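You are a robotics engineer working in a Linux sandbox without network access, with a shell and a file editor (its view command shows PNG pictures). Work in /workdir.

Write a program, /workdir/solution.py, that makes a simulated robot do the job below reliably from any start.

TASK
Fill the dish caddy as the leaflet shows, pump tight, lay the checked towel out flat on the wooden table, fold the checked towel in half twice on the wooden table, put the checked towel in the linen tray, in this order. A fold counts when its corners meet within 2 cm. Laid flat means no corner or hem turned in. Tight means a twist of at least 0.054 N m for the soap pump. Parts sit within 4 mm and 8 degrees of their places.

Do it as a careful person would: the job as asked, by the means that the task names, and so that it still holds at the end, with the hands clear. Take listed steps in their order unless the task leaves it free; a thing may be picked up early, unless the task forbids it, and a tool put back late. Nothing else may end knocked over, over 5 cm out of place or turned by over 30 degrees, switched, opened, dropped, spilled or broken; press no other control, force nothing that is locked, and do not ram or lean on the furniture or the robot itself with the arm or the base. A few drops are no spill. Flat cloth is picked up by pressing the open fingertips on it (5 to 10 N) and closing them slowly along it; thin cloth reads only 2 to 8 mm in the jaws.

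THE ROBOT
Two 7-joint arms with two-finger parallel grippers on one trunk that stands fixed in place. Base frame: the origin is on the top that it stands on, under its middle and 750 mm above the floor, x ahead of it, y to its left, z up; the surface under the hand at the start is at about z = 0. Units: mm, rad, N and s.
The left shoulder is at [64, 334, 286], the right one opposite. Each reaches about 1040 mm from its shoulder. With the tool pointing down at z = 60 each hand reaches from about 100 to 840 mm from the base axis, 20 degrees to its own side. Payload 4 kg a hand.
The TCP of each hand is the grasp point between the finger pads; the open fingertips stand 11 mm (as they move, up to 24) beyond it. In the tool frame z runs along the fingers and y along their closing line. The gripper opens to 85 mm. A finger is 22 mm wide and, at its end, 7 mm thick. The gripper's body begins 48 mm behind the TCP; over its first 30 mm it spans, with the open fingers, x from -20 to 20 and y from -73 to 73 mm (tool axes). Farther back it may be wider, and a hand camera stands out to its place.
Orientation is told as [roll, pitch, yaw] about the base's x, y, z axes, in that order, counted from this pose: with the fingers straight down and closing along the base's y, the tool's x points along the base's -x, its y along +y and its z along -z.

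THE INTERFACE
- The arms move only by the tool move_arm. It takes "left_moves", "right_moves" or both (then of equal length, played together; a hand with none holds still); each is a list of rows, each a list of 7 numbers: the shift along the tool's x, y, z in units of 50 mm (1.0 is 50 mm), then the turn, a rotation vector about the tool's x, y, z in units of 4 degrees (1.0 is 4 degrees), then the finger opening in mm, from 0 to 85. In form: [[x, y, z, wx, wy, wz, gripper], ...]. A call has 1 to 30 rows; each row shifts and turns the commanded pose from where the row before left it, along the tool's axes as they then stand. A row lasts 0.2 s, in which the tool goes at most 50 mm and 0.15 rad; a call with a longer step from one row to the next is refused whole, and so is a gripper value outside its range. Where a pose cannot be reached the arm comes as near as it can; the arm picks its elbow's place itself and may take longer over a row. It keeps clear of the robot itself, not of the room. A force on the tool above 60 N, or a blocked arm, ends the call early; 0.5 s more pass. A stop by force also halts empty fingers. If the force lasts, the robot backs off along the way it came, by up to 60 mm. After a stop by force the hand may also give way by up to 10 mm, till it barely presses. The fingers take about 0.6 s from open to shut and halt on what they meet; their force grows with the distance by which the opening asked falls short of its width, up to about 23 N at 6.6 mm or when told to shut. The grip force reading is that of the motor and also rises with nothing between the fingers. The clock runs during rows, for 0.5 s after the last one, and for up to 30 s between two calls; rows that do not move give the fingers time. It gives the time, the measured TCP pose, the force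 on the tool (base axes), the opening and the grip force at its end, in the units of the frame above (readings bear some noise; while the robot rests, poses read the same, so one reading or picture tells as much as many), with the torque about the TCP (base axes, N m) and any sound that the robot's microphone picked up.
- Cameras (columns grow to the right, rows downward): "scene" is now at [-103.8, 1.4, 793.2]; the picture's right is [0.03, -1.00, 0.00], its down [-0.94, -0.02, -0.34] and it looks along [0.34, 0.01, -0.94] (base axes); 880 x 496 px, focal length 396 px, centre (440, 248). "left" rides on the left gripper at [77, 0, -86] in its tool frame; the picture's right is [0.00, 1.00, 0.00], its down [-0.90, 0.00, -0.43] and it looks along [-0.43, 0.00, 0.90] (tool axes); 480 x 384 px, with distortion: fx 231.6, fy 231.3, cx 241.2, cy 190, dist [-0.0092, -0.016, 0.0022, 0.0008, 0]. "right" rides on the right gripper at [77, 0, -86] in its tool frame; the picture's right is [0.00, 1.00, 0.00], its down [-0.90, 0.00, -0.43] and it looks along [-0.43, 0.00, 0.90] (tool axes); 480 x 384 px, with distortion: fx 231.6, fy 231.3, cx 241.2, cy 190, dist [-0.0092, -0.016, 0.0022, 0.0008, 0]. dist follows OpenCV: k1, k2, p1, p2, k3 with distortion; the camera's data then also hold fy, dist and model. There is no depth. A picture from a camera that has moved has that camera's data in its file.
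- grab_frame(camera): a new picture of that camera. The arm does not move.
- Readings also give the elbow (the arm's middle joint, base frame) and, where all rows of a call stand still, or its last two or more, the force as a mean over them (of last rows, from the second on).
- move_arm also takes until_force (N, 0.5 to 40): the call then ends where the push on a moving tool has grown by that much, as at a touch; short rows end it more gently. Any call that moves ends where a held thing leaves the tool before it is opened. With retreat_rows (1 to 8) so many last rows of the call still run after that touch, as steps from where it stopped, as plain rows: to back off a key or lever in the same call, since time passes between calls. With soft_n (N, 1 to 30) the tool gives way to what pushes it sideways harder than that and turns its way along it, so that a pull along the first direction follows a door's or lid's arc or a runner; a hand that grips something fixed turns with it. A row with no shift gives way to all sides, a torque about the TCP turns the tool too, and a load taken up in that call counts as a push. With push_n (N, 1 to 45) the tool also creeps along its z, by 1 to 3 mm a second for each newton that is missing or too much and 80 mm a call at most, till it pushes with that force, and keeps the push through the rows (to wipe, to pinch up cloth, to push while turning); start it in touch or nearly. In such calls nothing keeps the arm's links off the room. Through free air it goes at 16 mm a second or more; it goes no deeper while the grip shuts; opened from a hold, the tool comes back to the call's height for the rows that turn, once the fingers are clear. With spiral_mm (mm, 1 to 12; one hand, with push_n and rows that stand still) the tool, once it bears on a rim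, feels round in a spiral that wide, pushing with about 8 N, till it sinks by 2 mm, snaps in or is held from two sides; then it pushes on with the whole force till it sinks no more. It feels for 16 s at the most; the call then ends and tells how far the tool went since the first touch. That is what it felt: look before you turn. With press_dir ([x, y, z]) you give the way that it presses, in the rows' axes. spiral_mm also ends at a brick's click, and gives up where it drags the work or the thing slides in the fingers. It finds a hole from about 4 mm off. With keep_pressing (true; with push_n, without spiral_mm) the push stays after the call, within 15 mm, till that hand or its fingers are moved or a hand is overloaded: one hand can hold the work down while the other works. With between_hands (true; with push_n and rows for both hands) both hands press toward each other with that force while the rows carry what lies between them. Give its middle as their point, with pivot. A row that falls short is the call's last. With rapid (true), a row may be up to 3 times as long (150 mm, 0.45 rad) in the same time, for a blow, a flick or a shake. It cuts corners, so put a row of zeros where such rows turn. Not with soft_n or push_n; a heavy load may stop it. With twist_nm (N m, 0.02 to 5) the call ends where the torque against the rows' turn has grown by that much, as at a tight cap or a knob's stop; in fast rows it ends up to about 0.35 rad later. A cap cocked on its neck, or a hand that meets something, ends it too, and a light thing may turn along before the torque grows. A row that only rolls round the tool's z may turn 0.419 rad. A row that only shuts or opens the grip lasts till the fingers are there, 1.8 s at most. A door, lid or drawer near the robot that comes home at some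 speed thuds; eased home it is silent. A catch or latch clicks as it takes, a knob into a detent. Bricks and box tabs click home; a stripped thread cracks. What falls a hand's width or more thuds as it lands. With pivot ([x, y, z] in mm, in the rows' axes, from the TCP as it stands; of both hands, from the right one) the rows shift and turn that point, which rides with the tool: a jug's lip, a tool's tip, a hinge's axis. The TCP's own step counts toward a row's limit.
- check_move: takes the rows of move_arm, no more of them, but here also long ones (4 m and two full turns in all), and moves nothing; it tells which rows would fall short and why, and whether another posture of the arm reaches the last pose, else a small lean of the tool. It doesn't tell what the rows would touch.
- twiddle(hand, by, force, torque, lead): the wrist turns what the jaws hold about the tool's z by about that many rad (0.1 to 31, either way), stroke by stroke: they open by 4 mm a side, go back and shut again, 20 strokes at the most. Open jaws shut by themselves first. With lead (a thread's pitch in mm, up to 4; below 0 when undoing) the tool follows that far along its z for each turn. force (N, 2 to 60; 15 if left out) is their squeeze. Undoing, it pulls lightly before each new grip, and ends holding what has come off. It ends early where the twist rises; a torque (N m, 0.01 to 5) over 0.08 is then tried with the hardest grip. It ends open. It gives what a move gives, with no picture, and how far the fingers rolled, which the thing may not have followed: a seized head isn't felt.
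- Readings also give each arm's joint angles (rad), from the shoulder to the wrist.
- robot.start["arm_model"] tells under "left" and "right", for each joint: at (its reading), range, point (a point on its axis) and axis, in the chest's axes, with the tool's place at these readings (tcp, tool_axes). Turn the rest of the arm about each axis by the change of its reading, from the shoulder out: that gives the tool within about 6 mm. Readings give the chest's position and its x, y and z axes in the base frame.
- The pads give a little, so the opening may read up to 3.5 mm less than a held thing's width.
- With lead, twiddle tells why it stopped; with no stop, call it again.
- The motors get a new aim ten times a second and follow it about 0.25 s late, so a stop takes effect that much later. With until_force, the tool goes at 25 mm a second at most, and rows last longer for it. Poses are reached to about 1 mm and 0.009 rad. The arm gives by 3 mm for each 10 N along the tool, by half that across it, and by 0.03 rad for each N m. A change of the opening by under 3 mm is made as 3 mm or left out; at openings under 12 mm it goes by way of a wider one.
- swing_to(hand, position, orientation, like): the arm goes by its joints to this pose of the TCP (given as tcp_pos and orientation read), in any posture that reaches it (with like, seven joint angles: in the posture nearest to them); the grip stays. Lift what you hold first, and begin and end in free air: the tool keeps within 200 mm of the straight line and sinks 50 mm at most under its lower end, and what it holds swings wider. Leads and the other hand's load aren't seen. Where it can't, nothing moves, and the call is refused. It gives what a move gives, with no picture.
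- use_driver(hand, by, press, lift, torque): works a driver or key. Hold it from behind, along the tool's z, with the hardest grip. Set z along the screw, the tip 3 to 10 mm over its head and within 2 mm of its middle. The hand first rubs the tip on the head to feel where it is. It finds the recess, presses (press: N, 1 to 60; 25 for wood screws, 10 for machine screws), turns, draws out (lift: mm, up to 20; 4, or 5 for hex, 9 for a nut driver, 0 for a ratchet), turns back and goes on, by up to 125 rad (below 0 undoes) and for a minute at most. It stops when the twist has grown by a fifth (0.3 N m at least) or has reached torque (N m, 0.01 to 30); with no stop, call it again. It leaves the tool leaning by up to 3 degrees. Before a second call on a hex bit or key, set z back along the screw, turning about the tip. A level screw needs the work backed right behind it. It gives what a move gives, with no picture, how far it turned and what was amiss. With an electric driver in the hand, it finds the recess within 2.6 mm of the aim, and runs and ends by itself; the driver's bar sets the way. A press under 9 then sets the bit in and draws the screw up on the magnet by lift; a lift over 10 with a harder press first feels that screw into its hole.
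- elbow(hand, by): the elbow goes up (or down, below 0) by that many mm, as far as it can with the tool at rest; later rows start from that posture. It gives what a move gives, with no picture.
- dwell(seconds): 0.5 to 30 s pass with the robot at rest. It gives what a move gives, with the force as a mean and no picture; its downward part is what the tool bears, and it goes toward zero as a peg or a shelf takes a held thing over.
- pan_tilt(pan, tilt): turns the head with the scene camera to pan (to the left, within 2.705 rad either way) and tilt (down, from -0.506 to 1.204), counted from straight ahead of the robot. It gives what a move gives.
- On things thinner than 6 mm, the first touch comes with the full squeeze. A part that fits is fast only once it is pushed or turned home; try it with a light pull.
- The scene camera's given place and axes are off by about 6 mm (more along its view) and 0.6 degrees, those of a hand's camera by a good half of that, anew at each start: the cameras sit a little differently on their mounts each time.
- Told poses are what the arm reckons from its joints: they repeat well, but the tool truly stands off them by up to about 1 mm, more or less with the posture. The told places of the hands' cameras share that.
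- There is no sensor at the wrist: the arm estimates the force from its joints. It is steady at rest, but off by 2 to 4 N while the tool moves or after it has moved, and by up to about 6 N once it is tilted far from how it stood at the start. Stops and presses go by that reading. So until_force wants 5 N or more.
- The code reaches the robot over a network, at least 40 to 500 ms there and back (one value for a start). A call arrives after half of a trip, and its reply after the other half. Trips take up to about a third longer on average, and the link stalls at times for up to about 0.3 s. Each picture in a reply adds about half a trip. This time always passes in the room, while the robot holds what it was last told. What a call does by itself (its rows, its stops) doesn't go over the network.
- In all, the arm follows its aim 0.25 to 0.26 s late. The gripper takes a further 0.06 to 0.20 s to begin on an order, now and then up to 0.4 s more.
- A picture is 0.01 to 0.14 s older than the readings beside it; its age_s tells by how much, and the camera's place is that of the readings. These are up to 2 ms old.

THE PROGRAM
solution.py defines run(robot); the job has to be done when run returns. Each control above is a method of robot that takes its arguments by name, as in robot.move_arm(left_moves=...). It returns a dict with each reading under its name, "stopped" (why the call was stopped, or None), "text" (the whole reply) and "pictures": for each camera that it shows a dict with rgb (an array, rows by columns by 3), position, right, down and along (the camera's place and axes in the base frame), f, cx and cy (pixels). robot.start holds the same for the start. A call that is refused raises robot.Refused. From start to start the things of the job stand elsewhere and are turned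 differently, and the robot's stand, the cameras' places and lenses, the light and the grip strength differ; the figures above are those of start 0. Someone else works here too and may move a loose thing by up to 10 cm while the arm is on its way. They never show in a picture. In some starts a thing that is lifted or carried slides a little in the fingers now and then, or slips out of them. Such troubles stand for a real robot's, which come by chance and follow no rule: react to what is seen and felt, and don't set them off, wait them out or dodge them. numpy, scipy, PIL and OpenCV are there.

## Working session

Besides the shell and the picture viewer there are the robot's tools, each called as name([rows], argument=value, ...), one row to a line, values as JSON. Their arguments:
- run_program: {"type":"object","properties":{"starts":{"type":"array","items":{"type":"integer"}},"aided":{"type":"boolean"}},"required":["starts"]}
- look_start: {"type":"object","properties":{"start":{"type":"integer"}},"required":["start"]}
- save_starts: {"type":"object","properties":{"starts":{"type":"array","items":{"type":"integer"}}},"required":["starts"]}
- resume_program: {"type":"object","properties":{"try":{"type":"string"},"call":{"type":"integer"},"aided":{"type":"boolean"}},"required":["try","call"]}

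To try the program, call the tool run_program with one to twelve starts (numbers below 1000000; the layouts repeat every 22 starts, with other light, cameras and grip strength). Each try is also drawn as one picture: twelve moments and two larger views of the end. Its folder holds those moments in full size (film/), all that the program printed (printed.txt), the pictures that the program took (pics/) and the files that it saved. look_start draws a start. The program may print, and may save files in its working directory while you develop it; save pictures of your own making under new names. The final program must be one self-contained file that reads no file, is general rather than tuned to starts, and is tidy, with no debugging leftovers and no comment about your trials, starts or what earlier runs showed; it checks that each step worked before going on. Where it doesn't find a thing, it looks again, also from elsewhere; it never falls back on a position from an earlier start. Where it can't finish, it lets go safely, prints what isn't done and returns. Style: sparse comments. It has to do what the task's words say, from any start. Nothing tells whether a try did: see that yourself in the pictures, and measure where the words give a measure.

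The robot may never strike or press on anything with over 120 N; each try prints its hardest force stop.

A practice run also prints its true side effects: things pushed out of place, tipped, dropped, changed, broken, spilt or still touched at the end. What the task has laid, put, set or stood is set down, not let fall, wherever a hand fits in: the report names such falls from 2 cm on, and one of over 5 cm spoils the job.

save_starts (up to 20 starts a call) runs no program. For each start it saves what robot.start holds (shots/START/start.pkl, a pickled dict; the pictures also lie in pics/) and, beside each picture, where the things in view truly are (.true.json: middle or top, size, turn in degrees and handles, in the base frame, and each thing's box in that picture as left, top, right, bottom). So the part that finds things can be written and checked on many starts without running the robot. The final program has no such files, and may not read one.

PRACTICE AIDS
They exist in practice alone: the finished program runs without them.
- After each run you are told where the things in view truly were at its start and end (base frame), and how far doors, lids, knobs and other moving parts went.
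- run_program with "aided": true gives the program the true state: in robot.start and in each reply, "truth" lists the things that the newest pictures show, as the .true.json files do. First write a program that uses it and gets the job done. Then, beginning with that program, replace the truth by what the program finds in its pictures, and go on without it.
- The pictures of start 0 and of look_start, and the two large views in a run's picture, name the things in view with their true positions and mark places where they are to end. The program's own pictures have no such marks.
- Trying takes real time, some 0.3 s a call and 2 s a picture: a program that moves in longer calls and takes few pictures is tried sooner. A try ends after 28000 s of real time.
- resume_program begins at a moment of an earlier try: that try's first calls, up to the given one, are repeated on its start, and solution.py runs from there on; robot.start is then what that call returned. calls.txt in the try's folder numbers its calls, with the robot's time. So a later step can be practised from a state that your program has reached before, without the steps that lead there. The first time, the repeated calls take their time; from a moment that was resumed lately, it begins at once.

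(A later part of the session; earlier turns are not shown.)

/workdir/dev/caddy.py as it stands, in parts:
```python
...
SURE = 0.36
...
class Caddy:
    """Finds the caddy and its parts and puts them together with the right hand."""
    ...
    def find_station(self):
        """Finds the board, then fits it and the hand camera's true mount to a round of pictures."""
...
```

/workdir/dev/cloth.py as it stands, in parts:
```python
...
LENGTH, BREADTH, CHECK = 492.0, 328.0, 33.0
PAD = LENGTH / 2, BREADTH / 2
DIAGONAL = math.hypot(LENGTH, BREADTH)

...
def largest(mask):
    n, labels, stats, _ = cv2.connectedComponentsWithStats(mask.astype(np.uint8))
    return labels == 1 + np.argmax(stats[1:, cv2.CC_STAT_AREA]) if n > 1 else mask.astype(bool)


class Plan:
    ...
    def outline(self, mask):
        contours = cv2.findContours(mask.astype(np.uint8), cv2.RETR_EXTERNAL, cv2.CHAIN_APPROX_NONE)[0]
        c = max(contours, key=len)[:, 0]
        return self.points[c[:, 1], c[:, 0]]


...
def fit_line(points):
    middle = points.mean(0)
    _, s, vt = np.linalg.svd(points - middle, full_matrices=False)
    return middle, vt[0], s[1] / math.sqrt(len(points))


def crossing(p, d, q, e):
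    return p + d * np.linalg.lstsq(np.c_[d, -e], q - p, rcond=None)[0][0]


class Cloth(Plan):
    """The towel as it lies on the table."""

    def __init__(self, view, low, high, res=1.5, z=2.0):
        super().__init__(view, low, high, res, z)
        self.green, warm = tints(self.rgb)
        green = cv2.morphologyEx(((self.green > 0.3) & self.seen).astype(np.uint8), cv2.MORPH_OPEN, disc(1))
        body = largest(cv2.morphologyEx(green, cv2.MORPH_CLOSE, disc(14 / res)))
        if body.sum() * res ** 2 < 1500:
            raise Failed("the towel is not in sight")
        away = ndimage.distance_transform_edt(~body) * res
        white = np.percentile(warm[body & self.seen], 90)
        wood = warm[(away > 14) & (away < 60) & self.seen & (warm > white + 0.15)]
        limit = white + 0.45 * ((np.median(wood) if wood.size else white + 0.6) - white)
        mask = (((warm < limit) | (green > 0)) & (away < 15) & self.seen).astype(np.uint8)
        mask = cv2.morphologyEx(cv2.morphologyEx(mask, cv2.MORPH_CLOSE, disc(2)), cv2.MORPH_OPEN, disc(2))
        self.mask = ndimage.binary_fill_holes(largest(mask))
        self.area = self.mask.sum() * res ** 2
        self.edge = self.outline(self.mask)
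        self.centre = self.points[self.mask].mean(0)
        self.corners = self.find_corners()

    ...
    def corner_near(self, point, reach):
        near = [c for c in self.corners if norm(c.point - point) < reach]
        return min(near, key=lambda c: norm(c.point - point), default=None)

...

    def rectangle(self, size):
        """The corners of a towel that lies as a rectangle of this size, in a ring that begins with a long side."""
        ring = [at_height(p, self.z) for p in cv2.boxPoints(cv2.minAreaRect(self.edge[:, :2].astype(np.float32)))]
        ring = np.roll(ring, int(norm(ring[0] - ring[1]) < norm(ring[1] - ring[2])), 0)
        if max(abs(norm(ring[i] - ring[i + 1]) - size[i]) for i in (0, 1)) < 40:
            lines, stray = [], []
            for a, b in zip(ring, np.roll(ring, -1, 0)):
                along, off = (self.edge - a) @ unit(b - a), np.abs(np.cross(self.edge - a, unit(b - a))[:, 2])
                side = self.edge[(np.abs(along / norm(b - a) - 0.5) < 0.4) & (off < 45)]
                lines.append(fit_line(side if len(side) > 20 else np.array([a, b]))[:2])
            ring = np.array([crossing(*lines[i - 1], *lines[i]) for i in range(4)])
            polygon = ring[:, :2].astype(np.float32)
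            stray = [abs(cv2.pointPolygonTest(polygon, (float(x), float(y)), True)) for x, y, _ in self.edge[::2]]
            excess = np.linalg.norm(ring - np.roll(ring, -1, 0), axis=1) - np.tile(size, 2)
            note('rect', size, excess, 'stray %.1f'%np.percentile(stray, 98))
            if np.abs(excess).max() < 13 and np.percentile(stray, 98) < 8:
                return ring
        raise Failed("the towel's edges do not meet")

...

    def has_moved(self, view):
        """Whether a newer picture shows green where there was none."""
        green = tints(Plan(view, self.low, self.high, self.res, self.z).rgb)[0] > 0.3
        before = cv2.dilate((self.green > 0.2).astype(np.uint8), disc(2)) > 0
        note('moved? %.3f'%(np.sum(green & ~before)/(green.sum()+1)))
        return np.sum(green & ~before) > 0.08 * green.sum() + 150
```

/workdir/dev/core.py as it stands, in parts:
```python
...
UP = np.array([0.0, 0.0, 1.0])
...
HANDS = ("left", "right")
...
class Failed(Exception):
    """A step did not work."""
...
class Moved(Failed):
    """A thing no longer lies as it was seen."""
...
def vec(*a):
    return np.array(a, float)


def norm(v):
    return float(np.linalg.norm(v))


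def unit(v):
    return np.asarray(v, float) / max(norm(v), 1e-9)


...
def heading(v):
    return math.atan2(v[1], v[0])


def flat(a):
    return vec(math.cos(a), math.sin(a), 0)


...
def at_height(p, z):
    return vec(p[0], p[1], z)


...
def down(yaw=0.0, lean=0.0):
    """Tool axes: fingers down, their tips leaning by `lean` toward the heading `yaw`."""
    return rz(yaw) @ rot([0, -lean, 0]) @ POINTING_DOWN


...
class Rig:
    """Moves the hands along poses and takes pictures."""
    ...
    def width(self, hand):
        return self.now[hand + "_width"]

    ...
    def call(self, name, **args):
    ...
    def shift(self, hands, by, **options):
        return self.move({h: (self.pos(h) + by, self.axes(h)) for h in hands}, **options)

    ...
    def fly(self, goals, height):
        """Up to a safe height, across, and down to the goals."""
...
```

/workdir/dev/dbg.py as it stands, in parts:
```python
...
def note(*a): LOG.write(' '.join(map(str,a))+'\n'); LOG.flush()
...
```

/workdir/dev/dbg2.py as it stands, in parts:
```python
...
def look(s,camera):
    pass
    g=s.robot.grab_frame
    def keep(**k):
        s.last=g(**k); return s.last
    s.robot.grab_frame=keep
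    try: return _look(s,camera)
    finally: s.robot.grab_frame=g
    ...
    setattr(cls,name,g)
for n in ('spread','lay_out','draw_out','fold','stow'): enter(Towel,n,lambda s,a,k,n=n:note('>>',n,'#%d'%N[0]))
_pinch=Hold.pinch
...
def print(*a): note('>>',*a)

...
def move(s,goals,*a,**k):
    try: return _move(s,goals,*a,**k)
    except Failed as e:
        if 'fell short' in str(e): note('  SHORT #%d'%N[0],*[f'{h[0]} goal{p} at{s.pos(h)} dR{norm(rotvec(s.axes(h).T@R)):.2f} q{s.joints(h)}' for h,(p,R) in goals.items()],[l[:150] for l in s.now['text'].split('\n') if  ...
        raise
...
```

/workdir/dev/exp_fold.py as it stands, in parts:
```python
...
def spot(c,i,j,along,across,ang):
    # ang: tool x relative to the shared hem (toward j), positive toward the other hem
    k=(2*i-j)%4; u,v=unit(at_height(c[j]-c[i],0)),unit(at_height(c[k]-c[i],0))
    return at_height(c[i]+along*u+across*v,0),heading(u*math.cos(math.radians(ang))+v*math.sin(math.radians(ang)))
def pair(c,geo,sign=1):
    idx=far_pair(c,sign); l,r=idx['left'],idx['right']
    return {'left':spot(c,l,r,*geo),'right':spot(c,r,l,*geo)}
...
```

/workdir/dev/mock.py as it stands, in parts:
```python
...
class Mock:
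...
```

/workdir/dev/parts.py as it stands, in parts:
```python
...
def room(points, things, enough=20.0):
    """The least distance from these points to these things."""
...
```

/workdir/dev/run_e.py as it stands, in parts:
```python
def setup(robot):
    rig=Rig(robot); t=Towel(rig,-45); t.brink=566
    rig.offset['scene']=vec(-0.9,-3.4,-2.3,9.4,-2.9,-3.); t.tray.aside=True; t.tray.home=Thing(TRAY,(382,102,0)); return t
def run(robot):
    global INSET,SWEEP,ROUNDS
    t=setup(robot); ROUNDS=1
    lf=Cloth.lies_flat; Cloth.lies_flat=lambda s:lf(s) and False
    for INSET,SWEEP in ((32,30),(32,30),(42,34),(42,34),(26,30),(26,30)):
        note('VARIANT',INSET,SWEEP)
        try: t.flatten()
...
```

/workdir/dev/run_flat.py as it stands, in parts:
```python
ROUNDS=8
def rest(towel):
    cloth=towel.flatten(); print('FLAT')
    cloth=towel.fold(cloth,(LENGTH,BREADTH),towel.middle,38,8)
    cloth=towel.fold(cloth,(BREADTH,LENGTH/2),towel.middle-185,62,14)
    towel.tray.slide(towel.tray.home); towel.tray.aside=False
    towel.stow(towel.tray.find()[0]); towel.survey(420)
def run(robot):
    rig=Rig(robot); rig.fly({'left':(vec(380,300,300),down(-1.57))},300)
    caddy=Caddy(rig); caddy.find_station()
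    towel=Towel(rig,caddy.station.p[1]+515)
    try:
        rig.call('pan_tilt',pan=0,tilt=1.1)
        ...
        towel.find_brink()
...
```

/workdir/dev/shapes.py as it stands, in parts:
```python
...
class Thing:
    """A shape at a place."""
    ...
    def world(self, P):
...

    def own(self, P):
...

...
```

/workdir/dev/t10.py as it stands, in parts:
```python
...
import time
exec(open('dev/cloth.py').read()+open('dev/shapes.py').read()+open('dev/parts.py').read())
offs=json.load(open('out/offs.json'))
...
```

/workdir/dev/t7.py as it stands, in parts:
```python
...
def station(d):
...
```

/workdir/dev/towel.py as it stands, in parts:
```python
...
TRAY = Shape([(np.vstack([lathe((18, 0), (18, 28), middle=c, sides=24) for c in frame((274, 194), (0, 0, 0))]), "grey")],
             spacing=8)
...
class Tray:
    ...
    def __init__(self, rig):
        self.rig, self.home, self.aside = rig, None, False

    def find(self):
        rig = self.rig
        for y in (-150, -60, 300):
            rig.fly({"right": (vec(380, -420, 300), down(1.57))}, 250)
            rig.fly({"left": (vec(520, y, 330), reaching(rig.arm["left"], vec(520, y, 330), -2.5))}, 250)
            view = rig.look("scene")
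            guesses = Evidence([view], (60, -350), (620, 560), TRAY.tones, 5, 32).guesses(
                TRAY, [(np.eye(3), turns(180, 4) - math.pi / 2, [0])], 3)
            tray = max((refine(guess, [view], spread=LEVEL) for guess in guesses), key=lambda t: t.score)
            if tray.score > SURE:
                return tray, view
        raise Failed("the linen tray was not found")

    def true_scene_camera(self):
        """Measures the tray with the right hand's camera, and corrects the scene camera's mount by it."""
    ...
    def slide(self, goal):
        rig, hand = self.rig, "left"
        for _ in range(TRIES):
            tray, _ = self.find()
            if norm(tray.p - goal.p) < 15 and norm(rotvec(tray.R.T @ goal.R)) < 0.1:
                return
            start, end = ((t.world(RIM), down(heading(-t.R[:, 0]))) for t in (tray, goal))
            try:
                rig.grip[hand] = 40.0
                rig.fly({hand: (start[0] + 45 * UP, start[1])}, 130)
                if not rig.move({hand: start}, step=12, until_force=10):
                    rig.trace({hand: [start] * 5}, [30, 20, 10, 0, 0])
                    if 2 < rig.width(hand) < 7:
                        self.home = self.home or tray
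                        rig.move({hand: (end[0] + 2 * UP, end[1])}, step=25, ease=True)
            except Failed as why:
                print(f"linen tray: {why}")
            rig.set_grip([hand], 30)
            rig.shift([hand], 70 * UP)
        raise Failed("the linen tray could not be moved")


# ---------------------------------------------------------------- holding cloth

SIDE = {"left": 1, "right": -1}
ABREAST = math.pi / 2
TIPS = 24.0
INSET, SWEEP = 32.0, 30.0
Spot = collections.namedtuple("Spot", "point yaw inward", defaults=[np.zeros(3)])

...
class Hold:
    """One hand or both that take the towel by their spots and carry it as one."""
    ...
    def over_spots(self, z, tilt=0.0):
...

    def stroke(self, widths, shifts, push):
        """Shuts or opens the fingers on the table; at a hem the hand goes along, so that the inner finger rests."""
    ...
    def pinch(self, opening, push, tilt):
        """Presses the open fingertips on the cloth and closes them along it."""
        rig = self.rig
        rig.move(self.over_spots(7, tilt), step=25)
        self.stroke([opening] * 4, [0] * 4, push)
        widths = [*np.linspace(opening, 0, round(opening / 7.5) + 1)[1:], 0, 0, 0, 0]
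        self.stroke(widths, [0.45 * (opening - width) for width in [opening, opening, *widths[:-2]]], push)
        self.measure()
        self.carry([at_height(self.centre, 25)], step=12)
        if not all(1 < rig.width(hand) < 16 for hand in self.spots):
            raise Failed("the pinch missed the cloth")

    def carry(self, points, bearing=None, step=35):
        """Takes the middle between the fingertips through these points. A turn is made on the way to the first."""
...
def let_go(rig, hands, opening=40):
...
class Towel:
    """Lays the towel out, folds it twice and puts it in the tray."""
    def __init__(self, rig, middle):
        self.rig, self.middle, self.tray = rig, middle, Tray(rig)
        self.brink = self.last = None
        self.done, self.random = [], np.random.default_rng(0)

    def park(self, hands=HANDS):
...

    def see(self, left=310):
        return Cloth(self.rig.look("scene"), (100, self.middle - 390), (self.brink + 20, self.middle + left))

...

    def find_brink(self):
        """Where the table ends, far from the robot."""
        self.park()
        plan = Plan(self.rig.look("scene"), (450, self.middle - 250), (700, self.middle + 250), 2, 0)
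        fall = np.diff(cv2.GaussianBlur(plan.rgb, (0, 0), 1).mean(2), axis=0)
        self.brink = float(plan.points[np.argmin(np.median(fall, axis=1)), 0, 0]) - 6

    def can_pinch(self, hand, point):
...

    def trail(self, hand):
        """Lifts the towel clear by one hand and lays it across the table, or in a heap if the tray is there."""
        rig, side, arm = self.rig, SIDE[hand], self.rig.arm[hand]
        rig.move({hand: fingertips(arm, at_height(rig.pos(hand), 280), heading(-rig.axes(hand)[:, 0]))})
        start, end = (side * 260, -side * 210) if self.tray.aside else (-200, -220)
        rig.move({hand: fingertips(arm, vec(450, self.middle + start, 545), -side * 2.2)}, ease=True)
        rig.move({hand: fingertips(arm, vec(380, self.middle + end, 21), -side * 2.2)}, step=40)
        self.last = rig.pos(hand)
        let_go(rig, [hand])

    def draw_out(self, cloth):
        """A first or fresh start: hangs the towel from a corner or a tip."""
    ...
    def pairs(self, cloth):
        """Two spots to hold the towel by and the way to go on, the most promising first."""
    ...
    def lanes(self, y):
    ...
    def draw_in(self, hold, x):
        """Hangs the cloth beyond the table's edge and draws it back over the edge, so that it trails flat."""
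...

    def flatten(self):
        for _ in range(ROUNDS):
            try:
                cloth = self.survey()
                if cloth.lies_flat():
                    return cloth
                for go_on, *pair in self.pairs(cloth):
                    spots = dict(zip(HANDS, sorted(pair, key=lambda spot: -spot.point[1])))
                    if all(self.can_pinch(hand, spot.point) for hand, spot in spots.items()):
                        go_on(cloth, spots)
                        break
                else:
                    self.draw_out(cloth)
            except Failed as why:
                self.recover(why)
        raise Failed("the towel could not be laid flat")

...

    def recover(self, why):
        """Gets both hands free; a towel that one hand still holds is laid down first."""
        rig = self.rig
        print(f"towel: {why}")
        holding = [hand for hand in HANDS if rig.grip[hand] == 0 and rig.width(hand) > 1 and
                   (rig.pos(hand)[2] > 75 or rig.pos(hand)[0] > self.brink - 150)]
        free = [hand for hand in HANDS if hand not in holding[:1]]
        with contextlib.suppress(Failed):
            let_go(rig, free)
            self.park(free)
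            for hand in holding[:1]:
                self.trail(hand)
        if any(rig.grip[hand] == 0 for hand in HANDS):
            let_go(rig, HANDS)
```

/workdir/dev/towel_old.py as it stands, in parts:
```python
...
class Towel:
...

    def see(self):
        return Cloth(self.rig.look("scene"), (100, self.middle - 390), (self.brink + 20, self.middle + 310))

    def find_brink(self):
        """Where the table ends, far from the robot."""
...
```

```bash
cd /workdir; cat dev/caddy.py dev/run_caddy.py; cat dev/t22.py dev/mock.py dev/top.py dev/mont.py
```

```text
# ---------------------------------------------------------------- filling the caddy

SURE = 0.36
TRIES = 8
THREAD, PITCH, TWIST = 4 * math.pi, 3.0, 0.078
OVERVIEW = [((170, 30, 30), 1.57, 330, -0.2), ((160, 0, 30), 2.3, 330, 0.1), ((180, 0, 30), 3.14, 300, 0.2),
            ((160, 0, 30), 4.71, 330, 0.3)]
CLOSE_UP = [((0, 0, 30), 3.14, 210, 0.1), ((0, 0, 30), 1.9, 230, 0.1)]


class Caddy:
    """Finds the caddy and its parts and puts them together with the right hand."""

    def __init__(self, rig):
        self.rig, self.hand, self.arm = rig, "right", rig.arm["right"]
        self.station = self.caddy = self.post = None
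        self.things, self.done, self.opening = {}, [], OPEN

    def others(self, part):
        return [*(Thing(shape, self.station.p, self.station.R) for shape in (SURROUNDINGS, BOARD)), self.caddy,
                *(thing for name, thing in self.things.items() if name != part.name)]

    def screens(self, part):
        return self.others(part)[1:]

    def track_caddy(self, views, spread, extra=()):
        screens = [self.things[name] for name in self.things if name in self.done] + list(extra)
        caddy = refine(self.caddy, views, screens, (spread, spread, 0.01, 0.01, 0.01, 10 * spread))
        if caddy.score > SURE * 0.8:
            self.caddy = caddy

    def views(self, looks, shift=(0, 0, 0)):
        views = []
        for target, yaw, distance, slant in looks:
            for lean in (0, -0.25, 0.25):
                p, R = eye(self.station.world(vec(*target) + shift), yaw, distance, slant + lean)
                if self.arm.solve(p, R)[1] > 0.07 and hand_room(p, R, [OPEN], self.others(CUP)) > 12:
                    self.rig.fly({self.hand: (p, R)}, 160)
                    views.append(self.rig.look(self.hand))
                    break
        return views

    def find_station(self):
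        """Finds the board, then fits it and the hand camera's true mount to a round of pictures."""
        rig = self.rig
        for y, yaw in ((-520, 1.57), (-560, 2.8), (-350, 2.4), (-680, 1.3)):
            rig.fly({self.hand: eye(vec(390, y, 0), yaw, 420, -0.1)}, 300)
            view = rig.look(self.hand)
            guesses = Evidence([view], (120, y - 220), (560, y + 220), STATION.tones, 4, 76).guesses(
                STATION, [(np.eye(3), turns(360, 5), [0])], 3)
            self.station = max((refine(g, [view], spread=(15, 15, 0.01, 0.01, 0.01, 80)) for g in guesses),
                               key=lambda t: t.score)
            if self.station.score < 0.25:
                continue
            self.caddy = Thing(CADDY, self.station.p, self.station.R)
            guess, views = self.station, self.views(OVERVIEW + CLOSE_UP)

            def place(x):
                rig.offset[self.hand] = x[6:]
                for v in views:
                    v.mount(x[6:])
                return guess.nudged(x)

            self.station = settle(place, (15, 15, 0.01, 0.01, 0.01, 40, 3, 3, 4, 6, 6, 6), views,
                                  reaches=(16, 12, 8, 6, 4, 3, 2, 1.5))
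            if self.station.score > SURE:
                self.caddy, self.post = (Thing(shape, self.station.p, self.station.R) for shape in (CADDY, POST))
                self.track_caddy(views, 3)
                return views[:len(OVERVIEW)]
        raise Failed("the caddy was not found")

    def search(self, part, evidence, views):
        screens = self.screens(part)
        found = [refine(guess, views, screens) for guess in evidence.guesses(part.shape, part.rests, 8)]
        if part is PUMP:
            best = max(found, key=lambda t: t.score)
            found += [refine(Thing(part.shape, best.p, best.R @ rz(a)), views, screens) for a in turns(360, 45)]
        if part.name in self.things:
            found.append(refine(self.things[part.name], views, screens))
        free = [t for t in found if room(t.world(np.vstack(part.shape.cores)), screens) > -2 or self.seated(part, t)]
        return max(free, key=lambda t: t.score, default=None)

    def survey(self, views=None):
        """Finds every part that is not yet in the caddy, looking farther afield for those that are missing."""
        wanted = [part for part in (FLASK, SPONGE, PUMP, CUP, BRUSH) if part.name not in self.done]
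        if views is None:
            views = self.views(OVERVIEW[:1])
            if all(p.name in self.things and refine(self.things[p.name], views, self.screens(p),
                                                    (1, 1, 1, 20, 20, 20)).score > SURE for p in wanted):
                return
            views += self.views(OVERVIEW[1:])
        for shift in ((0, 0, 0), (-110, 0, 0), (30, 190, 0), (0, -150, 0), (60, 0, 0), (-60, 330, 0)):
            if any(shift):
                views = self.views(OVERVIEW, shift)
            middle = self.station.world(vec(165, 10, 0) + shift)
            evidence = Evidence(views, middle - (190, 240, 0), middle + (190, 240, 0),
                                {tone for part in wanted for tone in part.shape.tones}, top=150)
            for part in list(wanted):
                thing = self.search(part, evidence, views)
                self.things.pop(part.name, None)
                if thing and thing.score > SURE:
                    self.things[part.name] = thing
                    wanted.remove(part)
            if not wanted:
                return
        if any(part is self.next_part() for part in wanted):
            raise Failed(f"the {self.next_part().name} was not found")

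    def next_part(self):
        return next(part for part in PARTS if part.name not in self.done)

    def seat(self, part):
        base = self.post if part is PARKED_PUMP else self.caddy
        p = base.world(part.seat)
        if part is PUMP and FLASK.name in self.things:
            p = at_height(self.things[FLASK.name].world(48 * UP), p[2])
        return Thing(part.shape, p, base.R)

    def seated(self, part, thing):
        seat = self.seat(part)
        off = thing.p - seat.p
        tilt = min(thing.tilt(), math.pi - thing.tilt()) if part is SPONGE else thing.tilt()
        if part.name == PUMP.name:
            return norm(off[:2]) < 5 and -18 < off[2] < 8 and tilt < 0.2
        return norm(off[:2]) < 3.2 and abs(off[2]) < 4.5 and tilt < 0.1

    def align(self, part, held):
        """One picture shows both the held part and its seat. Returns the part's pose in the tool's frame."""
        rig = self.rig
        if not self.holding():
            raise Slipped(f"the {part.name} has left the fingers")
        tool, view = Thing(None, *rig.pose(self.hand)), rig.look(self.hand)
        fits = [settle(lambda x: guess.nudged(x).on(tool), (1.5, 0.7, 1.5, 15, 15, 25), [view], self.screens(part),
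                       (6, 4, 3, 2, 1.5))
                for guess in (held.nudged(np.r_[-sag * UP @ tool.R, 0, turn, 0])
                              for sag, turn in ((0, 0), (4, 0), (8, 0), (12, 0), (0, 70), (0, -70), (0, 150), (0, -150)))]
        best = max(fits, key=lambda t: t.score + 0.08 * (t is fits[0]))
        if best.score < 0.25:
            return held
        if part is PUMP:
            self.things[FLASK.name] = refine(self.things[FLASK.name], [view], [self.caddy, best], (1, 1, 0.3, 3, 3, 10))
        elif part is PARKED_PUMP:
            self.post = refine(self.post, [view], [best], (0.8, 0.8, 0.3, 0.1, 0.1, 0.1))
        else:
            self.track_caddy([view], 0.8, [best])
        return best.within(tool)

    def holding(self):
        asked, squeeze = self.rig.grip[self.hand], self.rig.now[self.hand + "_grip_force"]
        return self.rig.width(self.hand) > asked + 1.5 or (asked > 5 and squeeze > 2)

    def shut(self, opening, width):
        """Closes the fingers slowly on something of this width."""
        rig, firm = self.rig, max(min(width - 12, 0.66 * width), 0)
        widths = [*np.arange(opening - 4, max(width - 8, 0), -4), firm]
        with contextlib.suppress(Slipped):
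            rig.trace({self.hand: [rig.pose(self.hand)] * len(widths)}, widths)
        with contextlib.suppress(Slipped):
            rig.trace({self.hand: [rig.pose(self.hand)] * 3}, [firm] * 3)

    def take(self, part, start, grasp, opening):
        """Looks once more from close by, and grips. Returns the part's pose in the tool's frame."""
        rig, hand = self.rig, self.hand
        R = start.R @ grasp.R
        rig.fly({hand: (start.world(grasp.p) - 70 * R[:, 2], R)}, 160)
        start = refine(start, [rig.look(hand)], self.screens(part), (6, 6, 1.2, 25, 25, 100))
        if start.score < SURE * 0.85:
            raise Failed(f"the {part.name} is not where it was")
        p, R = start.world(grasp.p), start.R @ grasp.R
        self.opening = min(opening, OPEN)
        rig.set_grip([hand], self.opening)
        rig.move({hand: (p - 38 * R[:, 2], R)})
        if rig.move({hand: (p, R)}, step=10, until_force=11) and norm(rig.pos(hand) - p) > 3.5:
            raise Failed(f"the fingers met something on the way to the {part.name}")
        self.shut(self.opening, grasp.width)
        if not self.holding() or rig.width(hand) > grasp.width + 4:
            raise Failed(f"the {part.name} is not between the fingers")
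        held = Thing(part.shape, start.p, start.R).within(Thing(None, *rig.pose(hand)))
        return held.nudged(vec(0, -held.world(grasp.p @ UP * UP)[1], 0, 0, 0, 0))

    def tool_for(self, held, end, above=0.0):
        R = end.R @ held.R.T
        return end.p + above * UP - R @ held.p, R

    def carry(self, part, held, goal):
        """To the goal, no higher than the things on the way ask for."""
        rig, start = self.rig, self.rig.pose(self.hand)
        cloud = np.vstack([hand_cloud(round(rig.width(self.hand)))[::3], held.world(held.shape.point[::3])])
        laps = rig.route(self.hand, goal)[1]
        for height in range(int(start[0][2]) + 20, 260, 15):
            ends = [(at_height(p, max(p[2], height)), R) for p, R in (start, goal)]
            if all(room(p + cloud @ R.T, self.others(part)) > 11 for p, R in blend(*ends, np.linspace(0, 1, 30), laps)[0]):
                break
        rig.fly({self.hand: goal}, height)

    def lower(self, held, end, to=-3, rims=(), force=6):
        """Straight down, gently where it may touch. Returns how far above the end the held thing stopped."""
        p, R = self.tool_for(held, end)
        heights = [self.rig.pos(self.hand)[2] - p[2]]
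        while heights[-1] > to:
            slow = any(-3 < heights[-1] - rim < 8 for rim in (0, *rims))
            heights.append(max(heights[-1] - (2 if slow else 5), to))
        self.rig.trace({self.hand: [(p + h * UP, R) for h in heights]}, until_force=force)
        return self.rig.pos(self.hand)[2] - p[2]

    def insert(self, part, held, turn):
        """Past each rim in turn: by eye at first, then by feel. Returns whether the part went in, and how it is held."""
        rig, hand = self.rig, self.hand

        def end(across=0.0, along=0.0, swing=0.0):
            seat = self.seat(part)
            jaws = unit(at_height(seat.R @ turn @ held.R[1], 0))
            return Thing(part.shape, seat.p + along * jaws + across * np.cross(jaws, UP), rot(swing * jaws) @ seat.R @ turn)

        self.carry(part, held, self.tool_for(held, end(), part.rims[0] + 16))
        held = self.align(part, held)
        for rim, to in zip(part.rims, [r + 6 for r in part.rims[1:]] + [-3]):
            for attempt, grope in enumerate(part.gropes):
                if attempt == 0 or (not any(grope) and part is not PARKED_PUMP):
                    rig.move({hand: self.tool_for(held, end(), rim + 4)}, step=12)
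                    held = self.align(part, held)
                p, R = self.tool_for(held, end(*grope), rim + 3)
                if hand_room(p - (rim + 3) * UP, R, [round(rig.width(hand))], self.others(part)) < -1:
                    return False, held
                rig.move({hand: (p, R)}, step=12)
                short = self.lower(held, end(*grope), to, [rim])
                if max(to, 0) + 3.5 < short < rim - 6:
                    short = self.lower(held, end(*grope), to, force=12)
                if short < max(to, 0) + 3.5:
                    break
            else:
                return False, held
        return True, held

    def let_go(self, width):
        rig, hand = self.rig, self.hand
        rig.trace({hand: [rig.pose(hand)] * 4}, [min(width + more, OPEN) for more in (0, 5, 10, 10)])
        rig.shift([hand], -55 * rig.axes(hand)[:, 2], step=20)
        rig.set_grip([hand], OPEN)

    def move_part(self, part):
        """One pick and place: into the seat, or to a spot with more room. Returns which it was."""
        (start, grasp, opening, end), direct = plan_part(
            self.arm, part, self.things[part.name], self.seat(part), self.station, self.others(part))
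        taken, placed = self.take(part, start, grasp, opening), False
        try:
            if direct:
                placed, held = self.insert(part, taken, self.seat(part).R.T @ end.R)
        except Slipped:
            raise
        except Failed as why:
            print(f"{part.name}: {why}")
        if not placed:
            held, end = taken, start if direct else end
            self.carry(part, held, self.tool_for(held, end, 18))
            self.lower(held, end, -3)
        self.things[part.name] = held.on(Thing(None, *self.rig.pose(self.hand)))
        self.let_go(grasp.width)
        return placed

    def inspect(self, part):
        """Whether the part sits in its place, by two close looks."""
        target = self.station.own(self.seat(part).p)
        views = self.views([(target, yaw, 215, slant) for yaw, slant in ((3.14, 0.25), (1.7, 0.1))])
        self.track_caddy(views, 5, [self.things[part.name]])
        guesses = [self.things[part.name]]
        if part.name == PUMP.name:
            guesses = [Thing(STANDING_PUMP, guesses[0].p, rz(a)) for a in turns(360, 12)]
        thing = self.things[part.name] = max((refine(guess, views, self.screens(part), (4, 4, 4, 50, 50, 120))
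                                              for guess in guesses), key=lambda t: t.score)
        return thing.score > SURE * 0.8 and self.seated(part, thing)

    def screw(self):
        """Turns the pump down by its collar, the nozzle between the fingers, till it is tight."""
        rig, hand, pump = self.rig, self.hand, self.things[PUMP.name]
        lowest = heading(pump.p - self.arm.point[0]) + 0.3
        yaw = lowest + 5.7 - (lowest + 5.7 - heading(pump.R[:, 0])) % math.pi
        rig.fly({hand: (pump.p + 75 * UP, down(yaw))}, 190)
        if rig.move({hand: (pump.p + 17.5 * UP, down(yaw))}, step=12, until_force=11):
            raise Failed("the fingers met something on the way to the collar")
        turned, tight = 0.0, False
        while not tight and turned < THREAD + 4:
            stroke = float(np.clip(THREAD - 0.5 - turned, 0.15, 1))
            if yaw - stroke < lowest + 0.2:
                rig.set_grip([hand], OPEN)
                yaw += math.pi
                rig.move({hand: (at_height(pump.p, rig.pos(hand)[2]), down(yaw))})
            tight = "twist" in (rig.call("twiddle", hand=hand, by=stroke, lead=PITCH, torque=TWIST) or "")
            rig.grip[hand] = rig.width(hand)
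            if not 26 < rig.width(hand) < 55:
                raise Failed("the collar was not between the fingers")
            turned += rig.now["fingers rolled"]
            yaw += wrap(heading(-rig.axes(hand)[:, 0]) - yaw)
        if tight:
            self.shut(45, 30)
            rig.trace({hand: [(rig.pos(hand), down(yaw - a)) for a in (0.03, 0.06, 0.085, 0.085)]})
        self.things[PUMP.name] = Thing(pump.shape, rig.pos(hand) - 17.5 * UP, pump.R)
        rig.set_grip([hand], OPEN)
        rig.shift([hand], 60 * UP)
        return tight and self.inspect(PUMP) and self.things[PUMP.name].p[2] < self.seat(PUMP).p[2] - 3

    def back_off(self):
        rig, hand = self.rig, self.hand
        rig.set_grip([hand], min(max(rig.width(hand), self.opening), OPEN))
        if rig.pos(hand)[2] < 150:
            rig.shift([hand], -50 * rig.axes(hand)[:, 2], step=20, until_force=30)
        rig.set_grip([hand], OPEN)

    def put(self, part):
        """One attempt at a part. Returns whether it then sits in its place."""
        def there(stage):
            return part.name in self.things and self.seated(stage, self.things[part.name]) and self.inspect(stage)

        if not there(part):
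            if not (part is PUMP and there(PARKED_PUMP)):
                self.survey()
                if part is PUMP and self.things[part.name].tilt() > 0.3:
                    if not (self.move_part(PARKED_PUMP) and there(PARKED_PUMP)):
                        return False
            if not ((self.seated(part, self.things[part.name]) or self.move_part(part)) and self.inspect(part)):
                return False
        return part is not PUMP or self.screw()

    def fill(self):
        self.survey(self.find_station())
        for part in PARTS:
            for _ in range(TRIES):
                try:
                    if self.put(part):
                        self.done.append(part.name)
                        break
                except Failed as why:
                    print(f"{part.name}: {why}")
                    self.back_off()
            else:
                raise Failed(f"the {part.name} could not be put in its place")
def run(robot):
    global TRIES
    TRIES=3
    rig=Rig(robot); rig.fly({'left':(vec(380,300,300),down(-1.57))},300)
    try: Caddy(rig).fill()
    except Failed as why: print('FAILED',why)
from mock import *
import mock,time
def T(pics):
    rig=Rig(Mock(pics)); t=Towel(rig,-45); t.brink=566; t.tray.aside=True
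    rig.offset['scene']=vec(-0.9,-3.4,-2.3,9.4,-2.9,-3.); return t
def go(f):
    t0=time.time()
    try: f()
    except Failed as e: note('FAILED',e)
    note('--- %.1f s'%(time.time()-t0))
mock.ROUNDS=1
flat_,half,pad='runs/037_start0/pics/188_scene.png','runs/041_start0/pics/231_scene.png','runs/043_start0/pics/256_scene.png'
for f in [flat_,'runs/036_start0/pics/161_scene.png','shots/19/pics/000_scene.png','runs/012_start9/pics/047_scene.png','runs/013_start9/pics/078_scene.png']:
    t=T([f]); go(t.flatten)
t=T([half,half,pad]); go(lambda:t.fold(t.survey(),(BREADTH,LENGTH/2),-230,62,14))
t=T([flat_,flat_,half]); c=t.survey(); c.rectangle=lambda s:np.array([[220,203,2],[220,-290,2],[545,-290,2],[545,203,2.]]); go(lambda:t.fold(c,(LENGTH,BREADTH),-45,38,8))
for p,a in (((306,130,0),-26),((317,117,0),25),((301,183,0),8),((385,113,0),3)):
    t=T([pad]); c=t.survey(); c.rectangle=lambda s:np.array([[352,-107,2],[352,-353,2],[517,-353,2],[517,-107,2.]]); t.survey=lambda **k:c
    go(lambda:t.stow(Thing(TRAY,p,rz(math.radians(a)))))
from util import *
import math,os
os.chdir('/workdir/out')
exec(open('/workdir/solution.py').read())
class Mock:
    class Refused(Exception): pass
    def __init__(s,pics,start=0):
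        s.start=pickle.load(open(f'/workdir/shots/{start}/start.pkl','rb')); s.now=dict(s.start); s.pics=pics; s.i=0
        s.arm={h:Arm(s.start['arm_model'][h],np.array(s.start['chest position'])) for h in HANDS}
        s.now['stopped']=None; s.now['text']=''
    def reply(s): s.now=dict(s.now); return s.now
    def grab_frame(s,camera):
        r={}; r['pictures']={camera:pic('/workdir/'+s.pics[min(s.i,len(s.pics)-1)])}; s.i+=1; return r
    def put(s,h,p,R,q):
        s.now[h+'_tcp_pos']=p.round(1).tolist(); s.now[h+'_orientation']=Rotation.from_matrix(R@POINTING_DOWN).as_euler('xyz').tolist(); s.now[h+'_joint angles']=q.tolist()
        s.now[h+'_elbow']=s.arm[h].forward(q)[2][3].tolist()
    def move_arm(s,**k):
        s.now=dict(s.now)
        for h in HANDS:
            if h+'_moves' in k:
                p=np.array(s.now[h+'_tcp_pos']);R=Rotation.from_euler('xyz',s.now[h+'_orientation']).as_matrix()@POINTING_DOWN;q=np.array(s.now[h+'_joint angles']);w=9
                for r in k[h+'_moves']:
                    assert norm(r[:3])<=1.001 and norm(r[3:6])*math.radians(4)<=.1501 and 0<=r[6]<=85,r
                    p=p+R@np.array(r[:3])*50;R=R@rot(np.array(r[3:6])*math.radians(4)); q,miss=s.arm[h].follow(q,p,R); w=min(w,s.arm[h].margin(q),9 if miss<3 else -1)
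                if w<-.02: note('   tight',h,p,round(w,2),q)
                s.put(h,p,R,q); s.now[h+'_width']=max(r[6],2.3)
        s.now['t']+=.5+.2*len(k.get('left_moves') or k['right_moves']); return s.now
    def swing_to(s,hand,position,orientation,like):
        note('   swing',hand); s.put(hand,np.array(position),Rotation.from_euler('xyz',orientation).as_matrix()@POINTING_DOWN,np.array(like)); return s.reply()
    def elbow(s,hand,by): return s.reply()
    def pan_tilt(s,**k): return s.reply()
    def dwell(s,**k): return s.reply()
import cv2,glob,sys,os,numpy as np
sys.path.insert(0,'/workdir/dev')
# top.py run 'n1,n2,..' x0 x1 y0 y1 res cols : top-down plans of scene pictures (negative n counts from the end)
exec(open('/workdir/dev/core.py').read()); from util import pic
ims=[]
x0,x1,y0,y1,res=map(float,sys.argv[3:8]); cols=int(sys.argv[8])
for d in sorted(sum([glob.glob(f'/workdir/runs/{r}*') for r in sys.argv[1].split(',')],[])):
    F=sorted(glob.glob(d+'/pics/*scene.png'),key=lambda f:int(os.path.basename(f).split('_')[0]))
    for n in map(int,sys.argv[2].split(',')):
        f=F[n] if n<0 else [x for x in F if int(os.path.basename(x).split('_')[0])==n][0]
        v=View(pic(f)); uv=v.project(level_grid((x0,y0),(x1,y1),res,0)[::-1,::-1]).astype(np.float32)
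        im=cv2.remap(np.ascontiguousarray(v.rgb[:,:,::-1]),uv[...,0],uv[...,1],cv2.INTER_CUBIC); cv2.putText(im,os.path.basename(d)+' '+os.path.basename(f)[:-10],(4,14),0,.45,(0,255,255),1); ims.append(im)
while len(ims)%cols: ims.append(ims[0]*0)
cv2.imwrite('/workdir/out/a.png',np.vstack([np.hstack(ims[i:i+cols]) for i in range(0,len(ims),cols)]))
import cv2,glob,sys,os,numpy as np
# usage: mont.py run pattern first last [cols] [scale]
d=sorted(glob.glob('runs/*'))[-1] if sys.argv[1]=='last' else glob.glob(f'runs/{sys.argv[1]}*')[0]
f=sorted(glob.glob(d+'/'+sys.argv[2]))
a,b=int(sys.argv[3]),int(sys.argv[4]); f=f[a:b] if b else f[a:]
cols=int(sys.argv[5]) if len(sys.argv)>5 else 3; sc=float(sys.argv[6]) if len(sys.argv)>6 else 1
ims=[]
for x in f:
    im=cv2.imread(x)
    if im.shape[:2]==(496,880): im=im[20:404,280:760]
    elif im.shape[:2]==(384,480) and ('left' in x or 'right' in x): im=im[::-1,::-1]
    im=cv2.resize(np.ascontiguousarray(im),None,fx=sc,fy=sc,interpolation=cv2.INTER_AREA if sc<1 else cv2.INTER_CUBIC)
    cv2.putText(im,os.path.basename(x)[:-4],(4,14),0,.45,(0,255,255),1); ims.append(im)
H=max(i.shape[0] for i in ims);W=max(i.shape[1] for i in ims)
ims=[np.pad(i,((0,H-i.shape[0]),(0,W-i.shape[1]),(0,0))) for i in ims]
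while len(ims)%cols: ims.append(ims[0]*0)
cv2.imwrite('out/a.png',np.vstack([np.hstack(ims[i:i+cols]) for i in range(0,len(ims),cols)]))
print(d,len(f))
```

```bash
cd /workdir/dev; cp towel.py towel_v2.py; cp cloth.py cloth_v2.py; python3 - <<'E'
import re
s=open('cloth.py').read()
s=s.replace('''PAD = LENGTH / 2, BREADTH / 2
''','''SIZES = (LENGTH, BREADTH), (BREADTH, LENGTH / 2), (LENGTH / 2, BREADTH / 2)
''')
s=s.replace('''        body = largest(''','''        body = self.body = largest(''')
a=s.index('    def rectangle(self, size):'); b=s.index('    def has_moved')
s=s[:a]+'''    def bounds(self, edge):
        """The least rectangle round an outline, as a ring of corners that begins with a long side."""
        ring = [at_height(p, self.z) for p in cv2.boxPoints(cv2.minAreaRect(edge[:, :2].astype(np.float32)))]
        return np.roll(ring, int(norm(ring[0] - ring[1]) < norm(ring[1] - ring[2])), 0)

    def rectangle(self, size, slack=(13, 13), stray=8):
        """The ring of corners if the towel lies as a rectangle of this size, with no more slack in its sides."""
        ring, lines = self.bounds(self.edge), []
        if np.abs(sides(ring)[:2] - size).max() > 40:
            return None
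        for a, b in zip(ring, np.roll(ring, -1, 0)):
            along, off = (self.edge - a) @ unit(b - a), np.abs(np.cross(self.edge - a, unit(b - a))[:, 2])
            side = self.edge[(np.abs(along / norm(b - a) - 0.5) < 0.4) & (off < 45)]
            lines.append(fit_line(side if len(side) > 20 else np.array([a, b]))[:2])
        ring = np.array([crossing(*lines[i - 1], *lines[i]) for i in range(4)])
        polygon, excess = ring[:, :2].astype(np.float32), sides(ring) - np.tile(size, 2)
        off = [abs(cv2.pointPolygonTest(polygon, (float(x), float(y)), True)) for x, y, _ in self.edge[::2]]
        note('rect', size, excess, 'stray %.1f'%np.percentile(off, 98))
        return ring if excess.max() < 13 and min(excess + np.tile(slack, 2)) > 0 and np.percentile(off, 98) < stray else None

    def all_corners(self, slack, stray=8):
        """The four corners in a ring, if the towel lies open and none of them is turned in."""
        ring = self.rectangle(SIZES[0], slack, stray)
        corners = [None] if ring is None else [self.corner_near(p, stray + 4) for p in ring]
        return corners if all(corners) else None

    def lies_folded_in(self, tray):
        edge = self.outline(self.body)
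        excess = sides(self.bounds(edge))[:2] - SIZES[2]
        note('in tray', np.abs(tray.own(edge)).max(0), excess)
        return np.all(np.abs(tray.own(edge)[:, :2]) < (156, 116)) and excess.min() > -35 and excess.max() < 16

'''+s[b:]
s=s.replace('''class Cloth(Plan):''','''def sides(ring):
    return np.linalg.norm(ring - np.roll(ring, -1, 0), axis=1)


class Cloth(Plan):''')
open('cloth.py','w').write(s)

s=open('towel.py').read()
s=s.replace("INSET, SWEEP = 32.0, 30.0","INSET, SWEEP = 24.0, 30.0\nROUNDS = 40")
s=s.replace('''        if not all(1 < rig.width(hand) < 16 for hand in self.spots):
            raise Failed''','''        if not all(1 < rig.width(hand) < 16 for hand in self.spots):
            self.carry([at_height(self.centre, 8)], step=12)
            let_go(rig, self.spots)
            raise Failed''')
s=s.replace('''        self.brink = self.last = None
        self.done, self.random = [], np.random.default_rng(0)
''','''        self.brink = self.last = self.folds = None
        self.smoothed, self.random = 0, np.random.default_rng(0)
''')
a=s.index('    def see(self'); b=s.index('    def find_brink')
s=s[:a]+'''    def see(self):
        return Cloth(self.rig.look("scene"), (100, self.middle - 390), (self.brink + 20, self.middle + 400))

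'''+s[b:]
a=s.index('    def take(self'); b=s.index('    def trail')
s=s[:a]+'''    def hover(self, cloth, spots, ahead, opening, tilt=0.0):
        """Brings the hands over their spots, and makes sure that the towel still lies as it was seen."""
        rig, hold = self.rig, Hold(self.rig, spots, ahead)
        rig.grip.update({hand: opening for hand in spots})
        rig.fly(hold.over_spots(80, tilt), 140)
        if cloth.has_moved(rig.look("scene")):
            raise Moved("the towel has been moved")
        return hold

    def take(self, cloth, spots, ahead=(), opening=38, push=8, tilt=0.0):
        hold = self.hover(cloth, spots, ahead, opening, tilt)
        hold.pinch(opening, push, tilt)
        return hold

    def by_hands(self, pair):
        spots = dict(zip(HANDS, sorted(pair, key=lambda spot: -spot.point[1])))
        return spots if all(self.can_pinch(hand, spot.point) for hand, spot in spots.items()) else None

'''+s[b:]
a=s.index('    def flatten(self'); b=s.index('    def recover')
s=s[:a]+'''    def smooth(self, cloth, a, b):
        """Presses two corners down and strokes them apart, which takes the slack out of the hem between them."""
        spots = self.by_hands([Spot(c.point + 30 * c.inward, heading(way), way)
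                               for c, d in ((a, b), (b, a)) for way in [unit(d.point - c.point)]])
        if not spots:
            raise Failed("a corner is out of reach")
        hold = self.hover(cloth, spots, (), 14)
        self.rig.move(hold.over_spots(7), step=25)
        hold.stroke([14] * 4, [0] * 4, PRESS)
        hold.stroke([14] * 8, -np.linspace(0, (LENGTH - norm(a.point - b.point)) / 2 + MORE, 8), PRESS)
        self.rig.shift(HANDS, 70 * UP, step=25)

    def open_up(self, cloth):
        """One move toward a towel that lies flat."""
        corners = cloth.all_corners((40, 16), 12)
        if corners and self.smoothed < 3:
            self.smoothed += 1
            return self.smooth(cloth, *min(corners[:2], corners[2:], key=lambda pair: norm(pair[0].point - pair[1].point)))
        self.smoothed = 0
        for go_on, *pair in self.pairs(cloth):
            if self.by_hands(pair):
                return go_on(cloth, self.by_hands(pair))
        return self.draw_out(cloth)

    def fold(self, cloth, ring):
        """Lifts the cloth by the middle of its long sides, so that its halves hang together, and lays it down."""
        y, opening, push = (self.middle - 185, 62, 14) if self.folds else (self.middle, 38, 8)
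        near, far = sorted(((ring[0] + ring[1]) / 2, (ring[2] + ring[3]) / 2), key=lambda p: p[0] + 0.5 * p[1])
        way, drop = unit(far - near), SIZES[self.folds][0] / 2
        hold = self.take(cloth, {"left": Spot(far - 20 * way, heading(way)), "right": Spot(near + 20 * way, heading(way))},
                         self.lanes(y), opening, push)
        self.folds += 1
        hold.half += 1
        hold.carry([at_height(hold.centre, drop + 36)], step=25)
        hold.carry([vec(480, y, drop + 36)], ABREAST, step=25)
        self.draw_in(hold, self.brink - drop - 5)
        hold.carry([vec(self.brink - drop - 25, y, 11)], step=8)
        let_go(self.rig, HANDS)

    def stow(self, cloth, ring, tray):
        """Takes the folded towel by its last crease and lays it in the tray."""
        a, b = min(ring[:2], ring[2:], key=lambda side: side[0][0] + side[1][0])
        along = unit(a - b) * np.sign((a - b)[1])
        inward, bearing = np.cross(along, UP), heading(tray.R[:, 0])
        spots = {hand: Spot((a + b) / 2 + SIDE[hand] * (norm(a - b) / 2 - 23) * along + 8 * inward, heading(along), inward)
                 for hand in HANDS}
        hold = self.take(cloth, spots, [(tray.p, bearing)], opening=40, push=11, tilt=0.1)
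        hold.carry([at_height(hold.centre, 200)], step=20)
        hold.carry([tray.world(vec(0, -100, 200))], bearing, step=20)
        hold.carry([tray.world(vec(0, -100 + 138 * math.sin(a) + 12 * a, 4 + max(138 * math.cos(a), 10)))
                    for a in np.linspace(0, 1.5, 11)], step=20)
        let_go(self.rig, HANDS, 26)

'''+s[b:]+'''
    def advance(self):
        """Looks how the towel lies and does the step that is next. Returns whether all is done."""
        tray = self.tray
        self.park()
        cloth = self.see()
        if self.folds == 2 and not tray.aside and cloth.lies_folded_in(tray.seen):
            return True
        if not self.folds:
            self.folds = 0 if tray.aside and cloth.all_corners((11 + 3 * self.smoothed, 13)) else None
        ring = None if self.folds is None else cloth.rectangle(SIZES[self.folds], (22, 13))
        if ring is None:
            self.folds = None
            if tray.aside:
                self.open_up(cloth)
            elif room(cloth.edge + 10 * UP, [tray.find()[0]]) < -5:
                self.draw_out(cloth)
            else:
                tray.set_aside(self.middle + 415)
        elif self.folds < 2:
            self.fold(cloth, ring)
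        elif tray.aside:
            tray.bring_back()
        else:
            seen = tray.find()[0]
            self.park()
            self.stow(cloth, ring, seen)
        return False

    def put_away(self):
        self.rig.call("pan_tilt", pan=0, tilt=1.1)
        for _ in range(ROUNDS):
            try:
                if self.brink is None:
                    self.tray.true_scene_camera()
                    self.find_brink()
                if self.advance():
                    return
            except Failed as why:
                self.recover(why)
        raise Failed("the towel could not be put away")
'''
s=s.replace('''self.rig, self.home, self.aside = rig, None, False''','''self.rig, self.home, self.seen, self.aside = rig, None, None, False''')
s=s.replace('''            if tray.score > SURE:
                return tray, view''','''            if tray.score > SURE:
                self.seen = tray
                return tray, view''')
s=s.replace('''        raise Failed("the linen tray could not be moved")
''','''        raise Failed("the linen tray could not be moved")

    def set_aside(self, y):
        self.slide(Thing(TRAY, (385, y, 0)))
        self.aside = True

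    def bring_back(self):
        self.slide(self.home or self.seen)
        self.aside = False
''')
s=s.replace("ROUNDS = 40","ROUNDS = 40\nPRESS, MORE = 6, 4")
open('towel.py','w').write(s)

s=open('dbg2.py').read()
s=s.replace("('spread','lay_out','draw_out','fold','stow')","('spread','lay_out','draw_out','smooth','fold','stow')")
open('dbg2.py','w').write(s)
open('run_flat.py','w').write('''def run(robot):
    global ROUNDS
    ROUNDS=16
    rig=Rig(robot); rig.fly({'left':(vec(380,300,300),down(-1.57))},300)
    caddy=Caddy(rig); caddy.find_station()
    towel=Towel(rig,caddy.station.p[1]+515)
    try: towel.put_away(); print('DONE')
    except Failed as why: print('FAILED',why)
''')
open('run_e.py','w').write('''def setup(robot):
    rig=Rig(robot); t=Towel(rig,-45); t.brink=566
    rig.offset['scene']=vec(-0.9,-3.4,-2.3,9.4,-2.9,-3.); t.tray.aside=True; t.tray.home=Thing(TRAY,(382,102,0)); return t
def run(robot):
    global ROUNDS
    t=setup(robot); ROUNDS=8
    try: t.put_away(); print('DONE')
    except Failed as why: print('FAILED',why)
''')
E
grep -n "survey\|PAD\|lies_flat" towel.py cloth.py; sh mk.sh cloth.py towel.py dbg.py dbg2.py run_flat.py run_e.py
cat > t23.py <<'E'
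from mock import *
import mock,time,glob
def T(pics):
    rig=Rig(Mock(pics)); t=Towel(rig,-45); t.brink=566; t.tray.aside=True; t.tray.home=Thing(TRAY,(382,102,0))
    rig.offset['scene']=vec(-0.9,-3.4,-2.3,9.4,-2.9,-3.); return t
def go(f):
    t0=time.time()
    try: f()
    except Failed as e: note('FAILED',e)
    note('--- %.1f s'%(time.time()-t0))
last=sorted(glob.glob('/workdir/runs/047_start0/pics/*scene.png'))[-1][9:]
flat_,half,pad='runs/037_start0/pics/188_scene.png','runs/041_start0/pics/231_scene.png','runs/043_start0/pics/256_scene.png'
for f in [last,flat_,'runs/036_start0/pics/161_scene.png','shots/19/pics/000_scene.png']:
    t=T([f]); go(t.advance)
t=T([half]); t.folds=1; go(t.advance)
t=T([pad]); t.folds=2; t.tray.aside=False; t.tray.seen=t.tray.home; go(t.advance)
E
python3 t23.py; grep -v '^chk\|^moved? 0.00' ../out/log.txt
```

```text
see #3 t8 a0.97 [[221, -288], [543, -304], [556, 179], [227, 178]]
rect (492.0, 328.0) [-20.4  -5.2  -2.2  -3.2] stray 5.8
rect (492.0, 328.0) [-20.4  -5.2  -2.2  -3.2] stray 5.8
>> smooth #3
--- 0.3 s
see #13 t8 a0.99 [[220, -286], [549, -288], [563, 176], [232, 201]]
rect (492.0, 328.0) [  3.9  -0.6 -24.1   2.7] stray 4.5
rect (492.0, 328.0) [  3.9  -0.6 -24.1   2.7] stray 4.5
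>> smooth #13
--- 0.2 s
see #23 t8 a0.88 [[228, -286], [521, -303], [537, 188], [268, 195]]
rect (492.0, 328.0) [ -8.6 -21.8  -2.1 -48.9] stray 11.9
rect (492.0, 328.0) [ -8.6 -21.8  -2.1 -48.9] stray 11.9
>> lay_out #23
pinch #30 l[525. 164.] y182 w2.3/0.3 r[ 509. -278.] y176 w2.3/0.0
--- 0.3 s
see #40 t8 a0.25 []
>> draw_out #40
pinch #47 r[ 334. -337.] y99 w2.3/0.0
--- 0.4 s
see #55 t8 a0.51 [[281, -211], [523, -216], [525, 117], [282, 120]]
rect (328.0, 246.0) [ 5.4 -3.7  6.   1.5] stray 2.7
>> fold #55
pinch #62 l[507. -48.] y179 w2.3/0.3 r[302. -45.] y179 w2.3/0.0
--- 0.4 s
see #71 t8 a0.25 [[353, -159], [518, -170], [516, 75], [353, 76]]
in tray [121.5 261.    2. ] [-21.4 -13.2]
rect (246.0, 164.0) [-3.2 -3.2  0.9 -1.6] stray 2.9
tray #74 [389.3 370.5   0. ] 89.6 s0.72
>> stow #75
pinch #82 l[360.  55.] y271 w2.3/0.3 r[ 362. -142.] y271 w2.3/0.0
--- 1.5 s
```

```bash
cd /workdir/dev; python3 - <<'E'
s=open('towel.py').read()
s=s.replace('''            seen = tray.find()[0]
            self.park()
            self.stow(cloth, ring, seen)''','''            self.stow(cloth, ring, tray.find()[0])''')
open('towel.py','w').write(s)
E
sh mk.sh cloth.py towel.py dbg.py dbg2.py run_flat.py run_e.py; cat lg.sh
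```

```text
# short view of logs: lg.sh runprefix
for d in /workdir/runs/$1*; do echo "== $d"; grep -v -e '^align' -e '^found' -e '^station' $d/log.txt | sed -e 's/ caddy \[.*//' -e 's/ held .*//' -e 's/^lower \([-0-9.]*\).*/L\1/' -e 's/the twist at the wrist rose to the torque asked for/TW/' -e 's/^inspect \(#[0-9]*\) \(.*\) True.* s\([0-9.]*\) \(\[.*\]\)/ok \2 s\3 \4/' -e 's/^took \(#[0-9]*\) /\1 /' | tr -s ' ' | tr '\n' ';' | sed 's/;#/\n#/g'; echo; done
```

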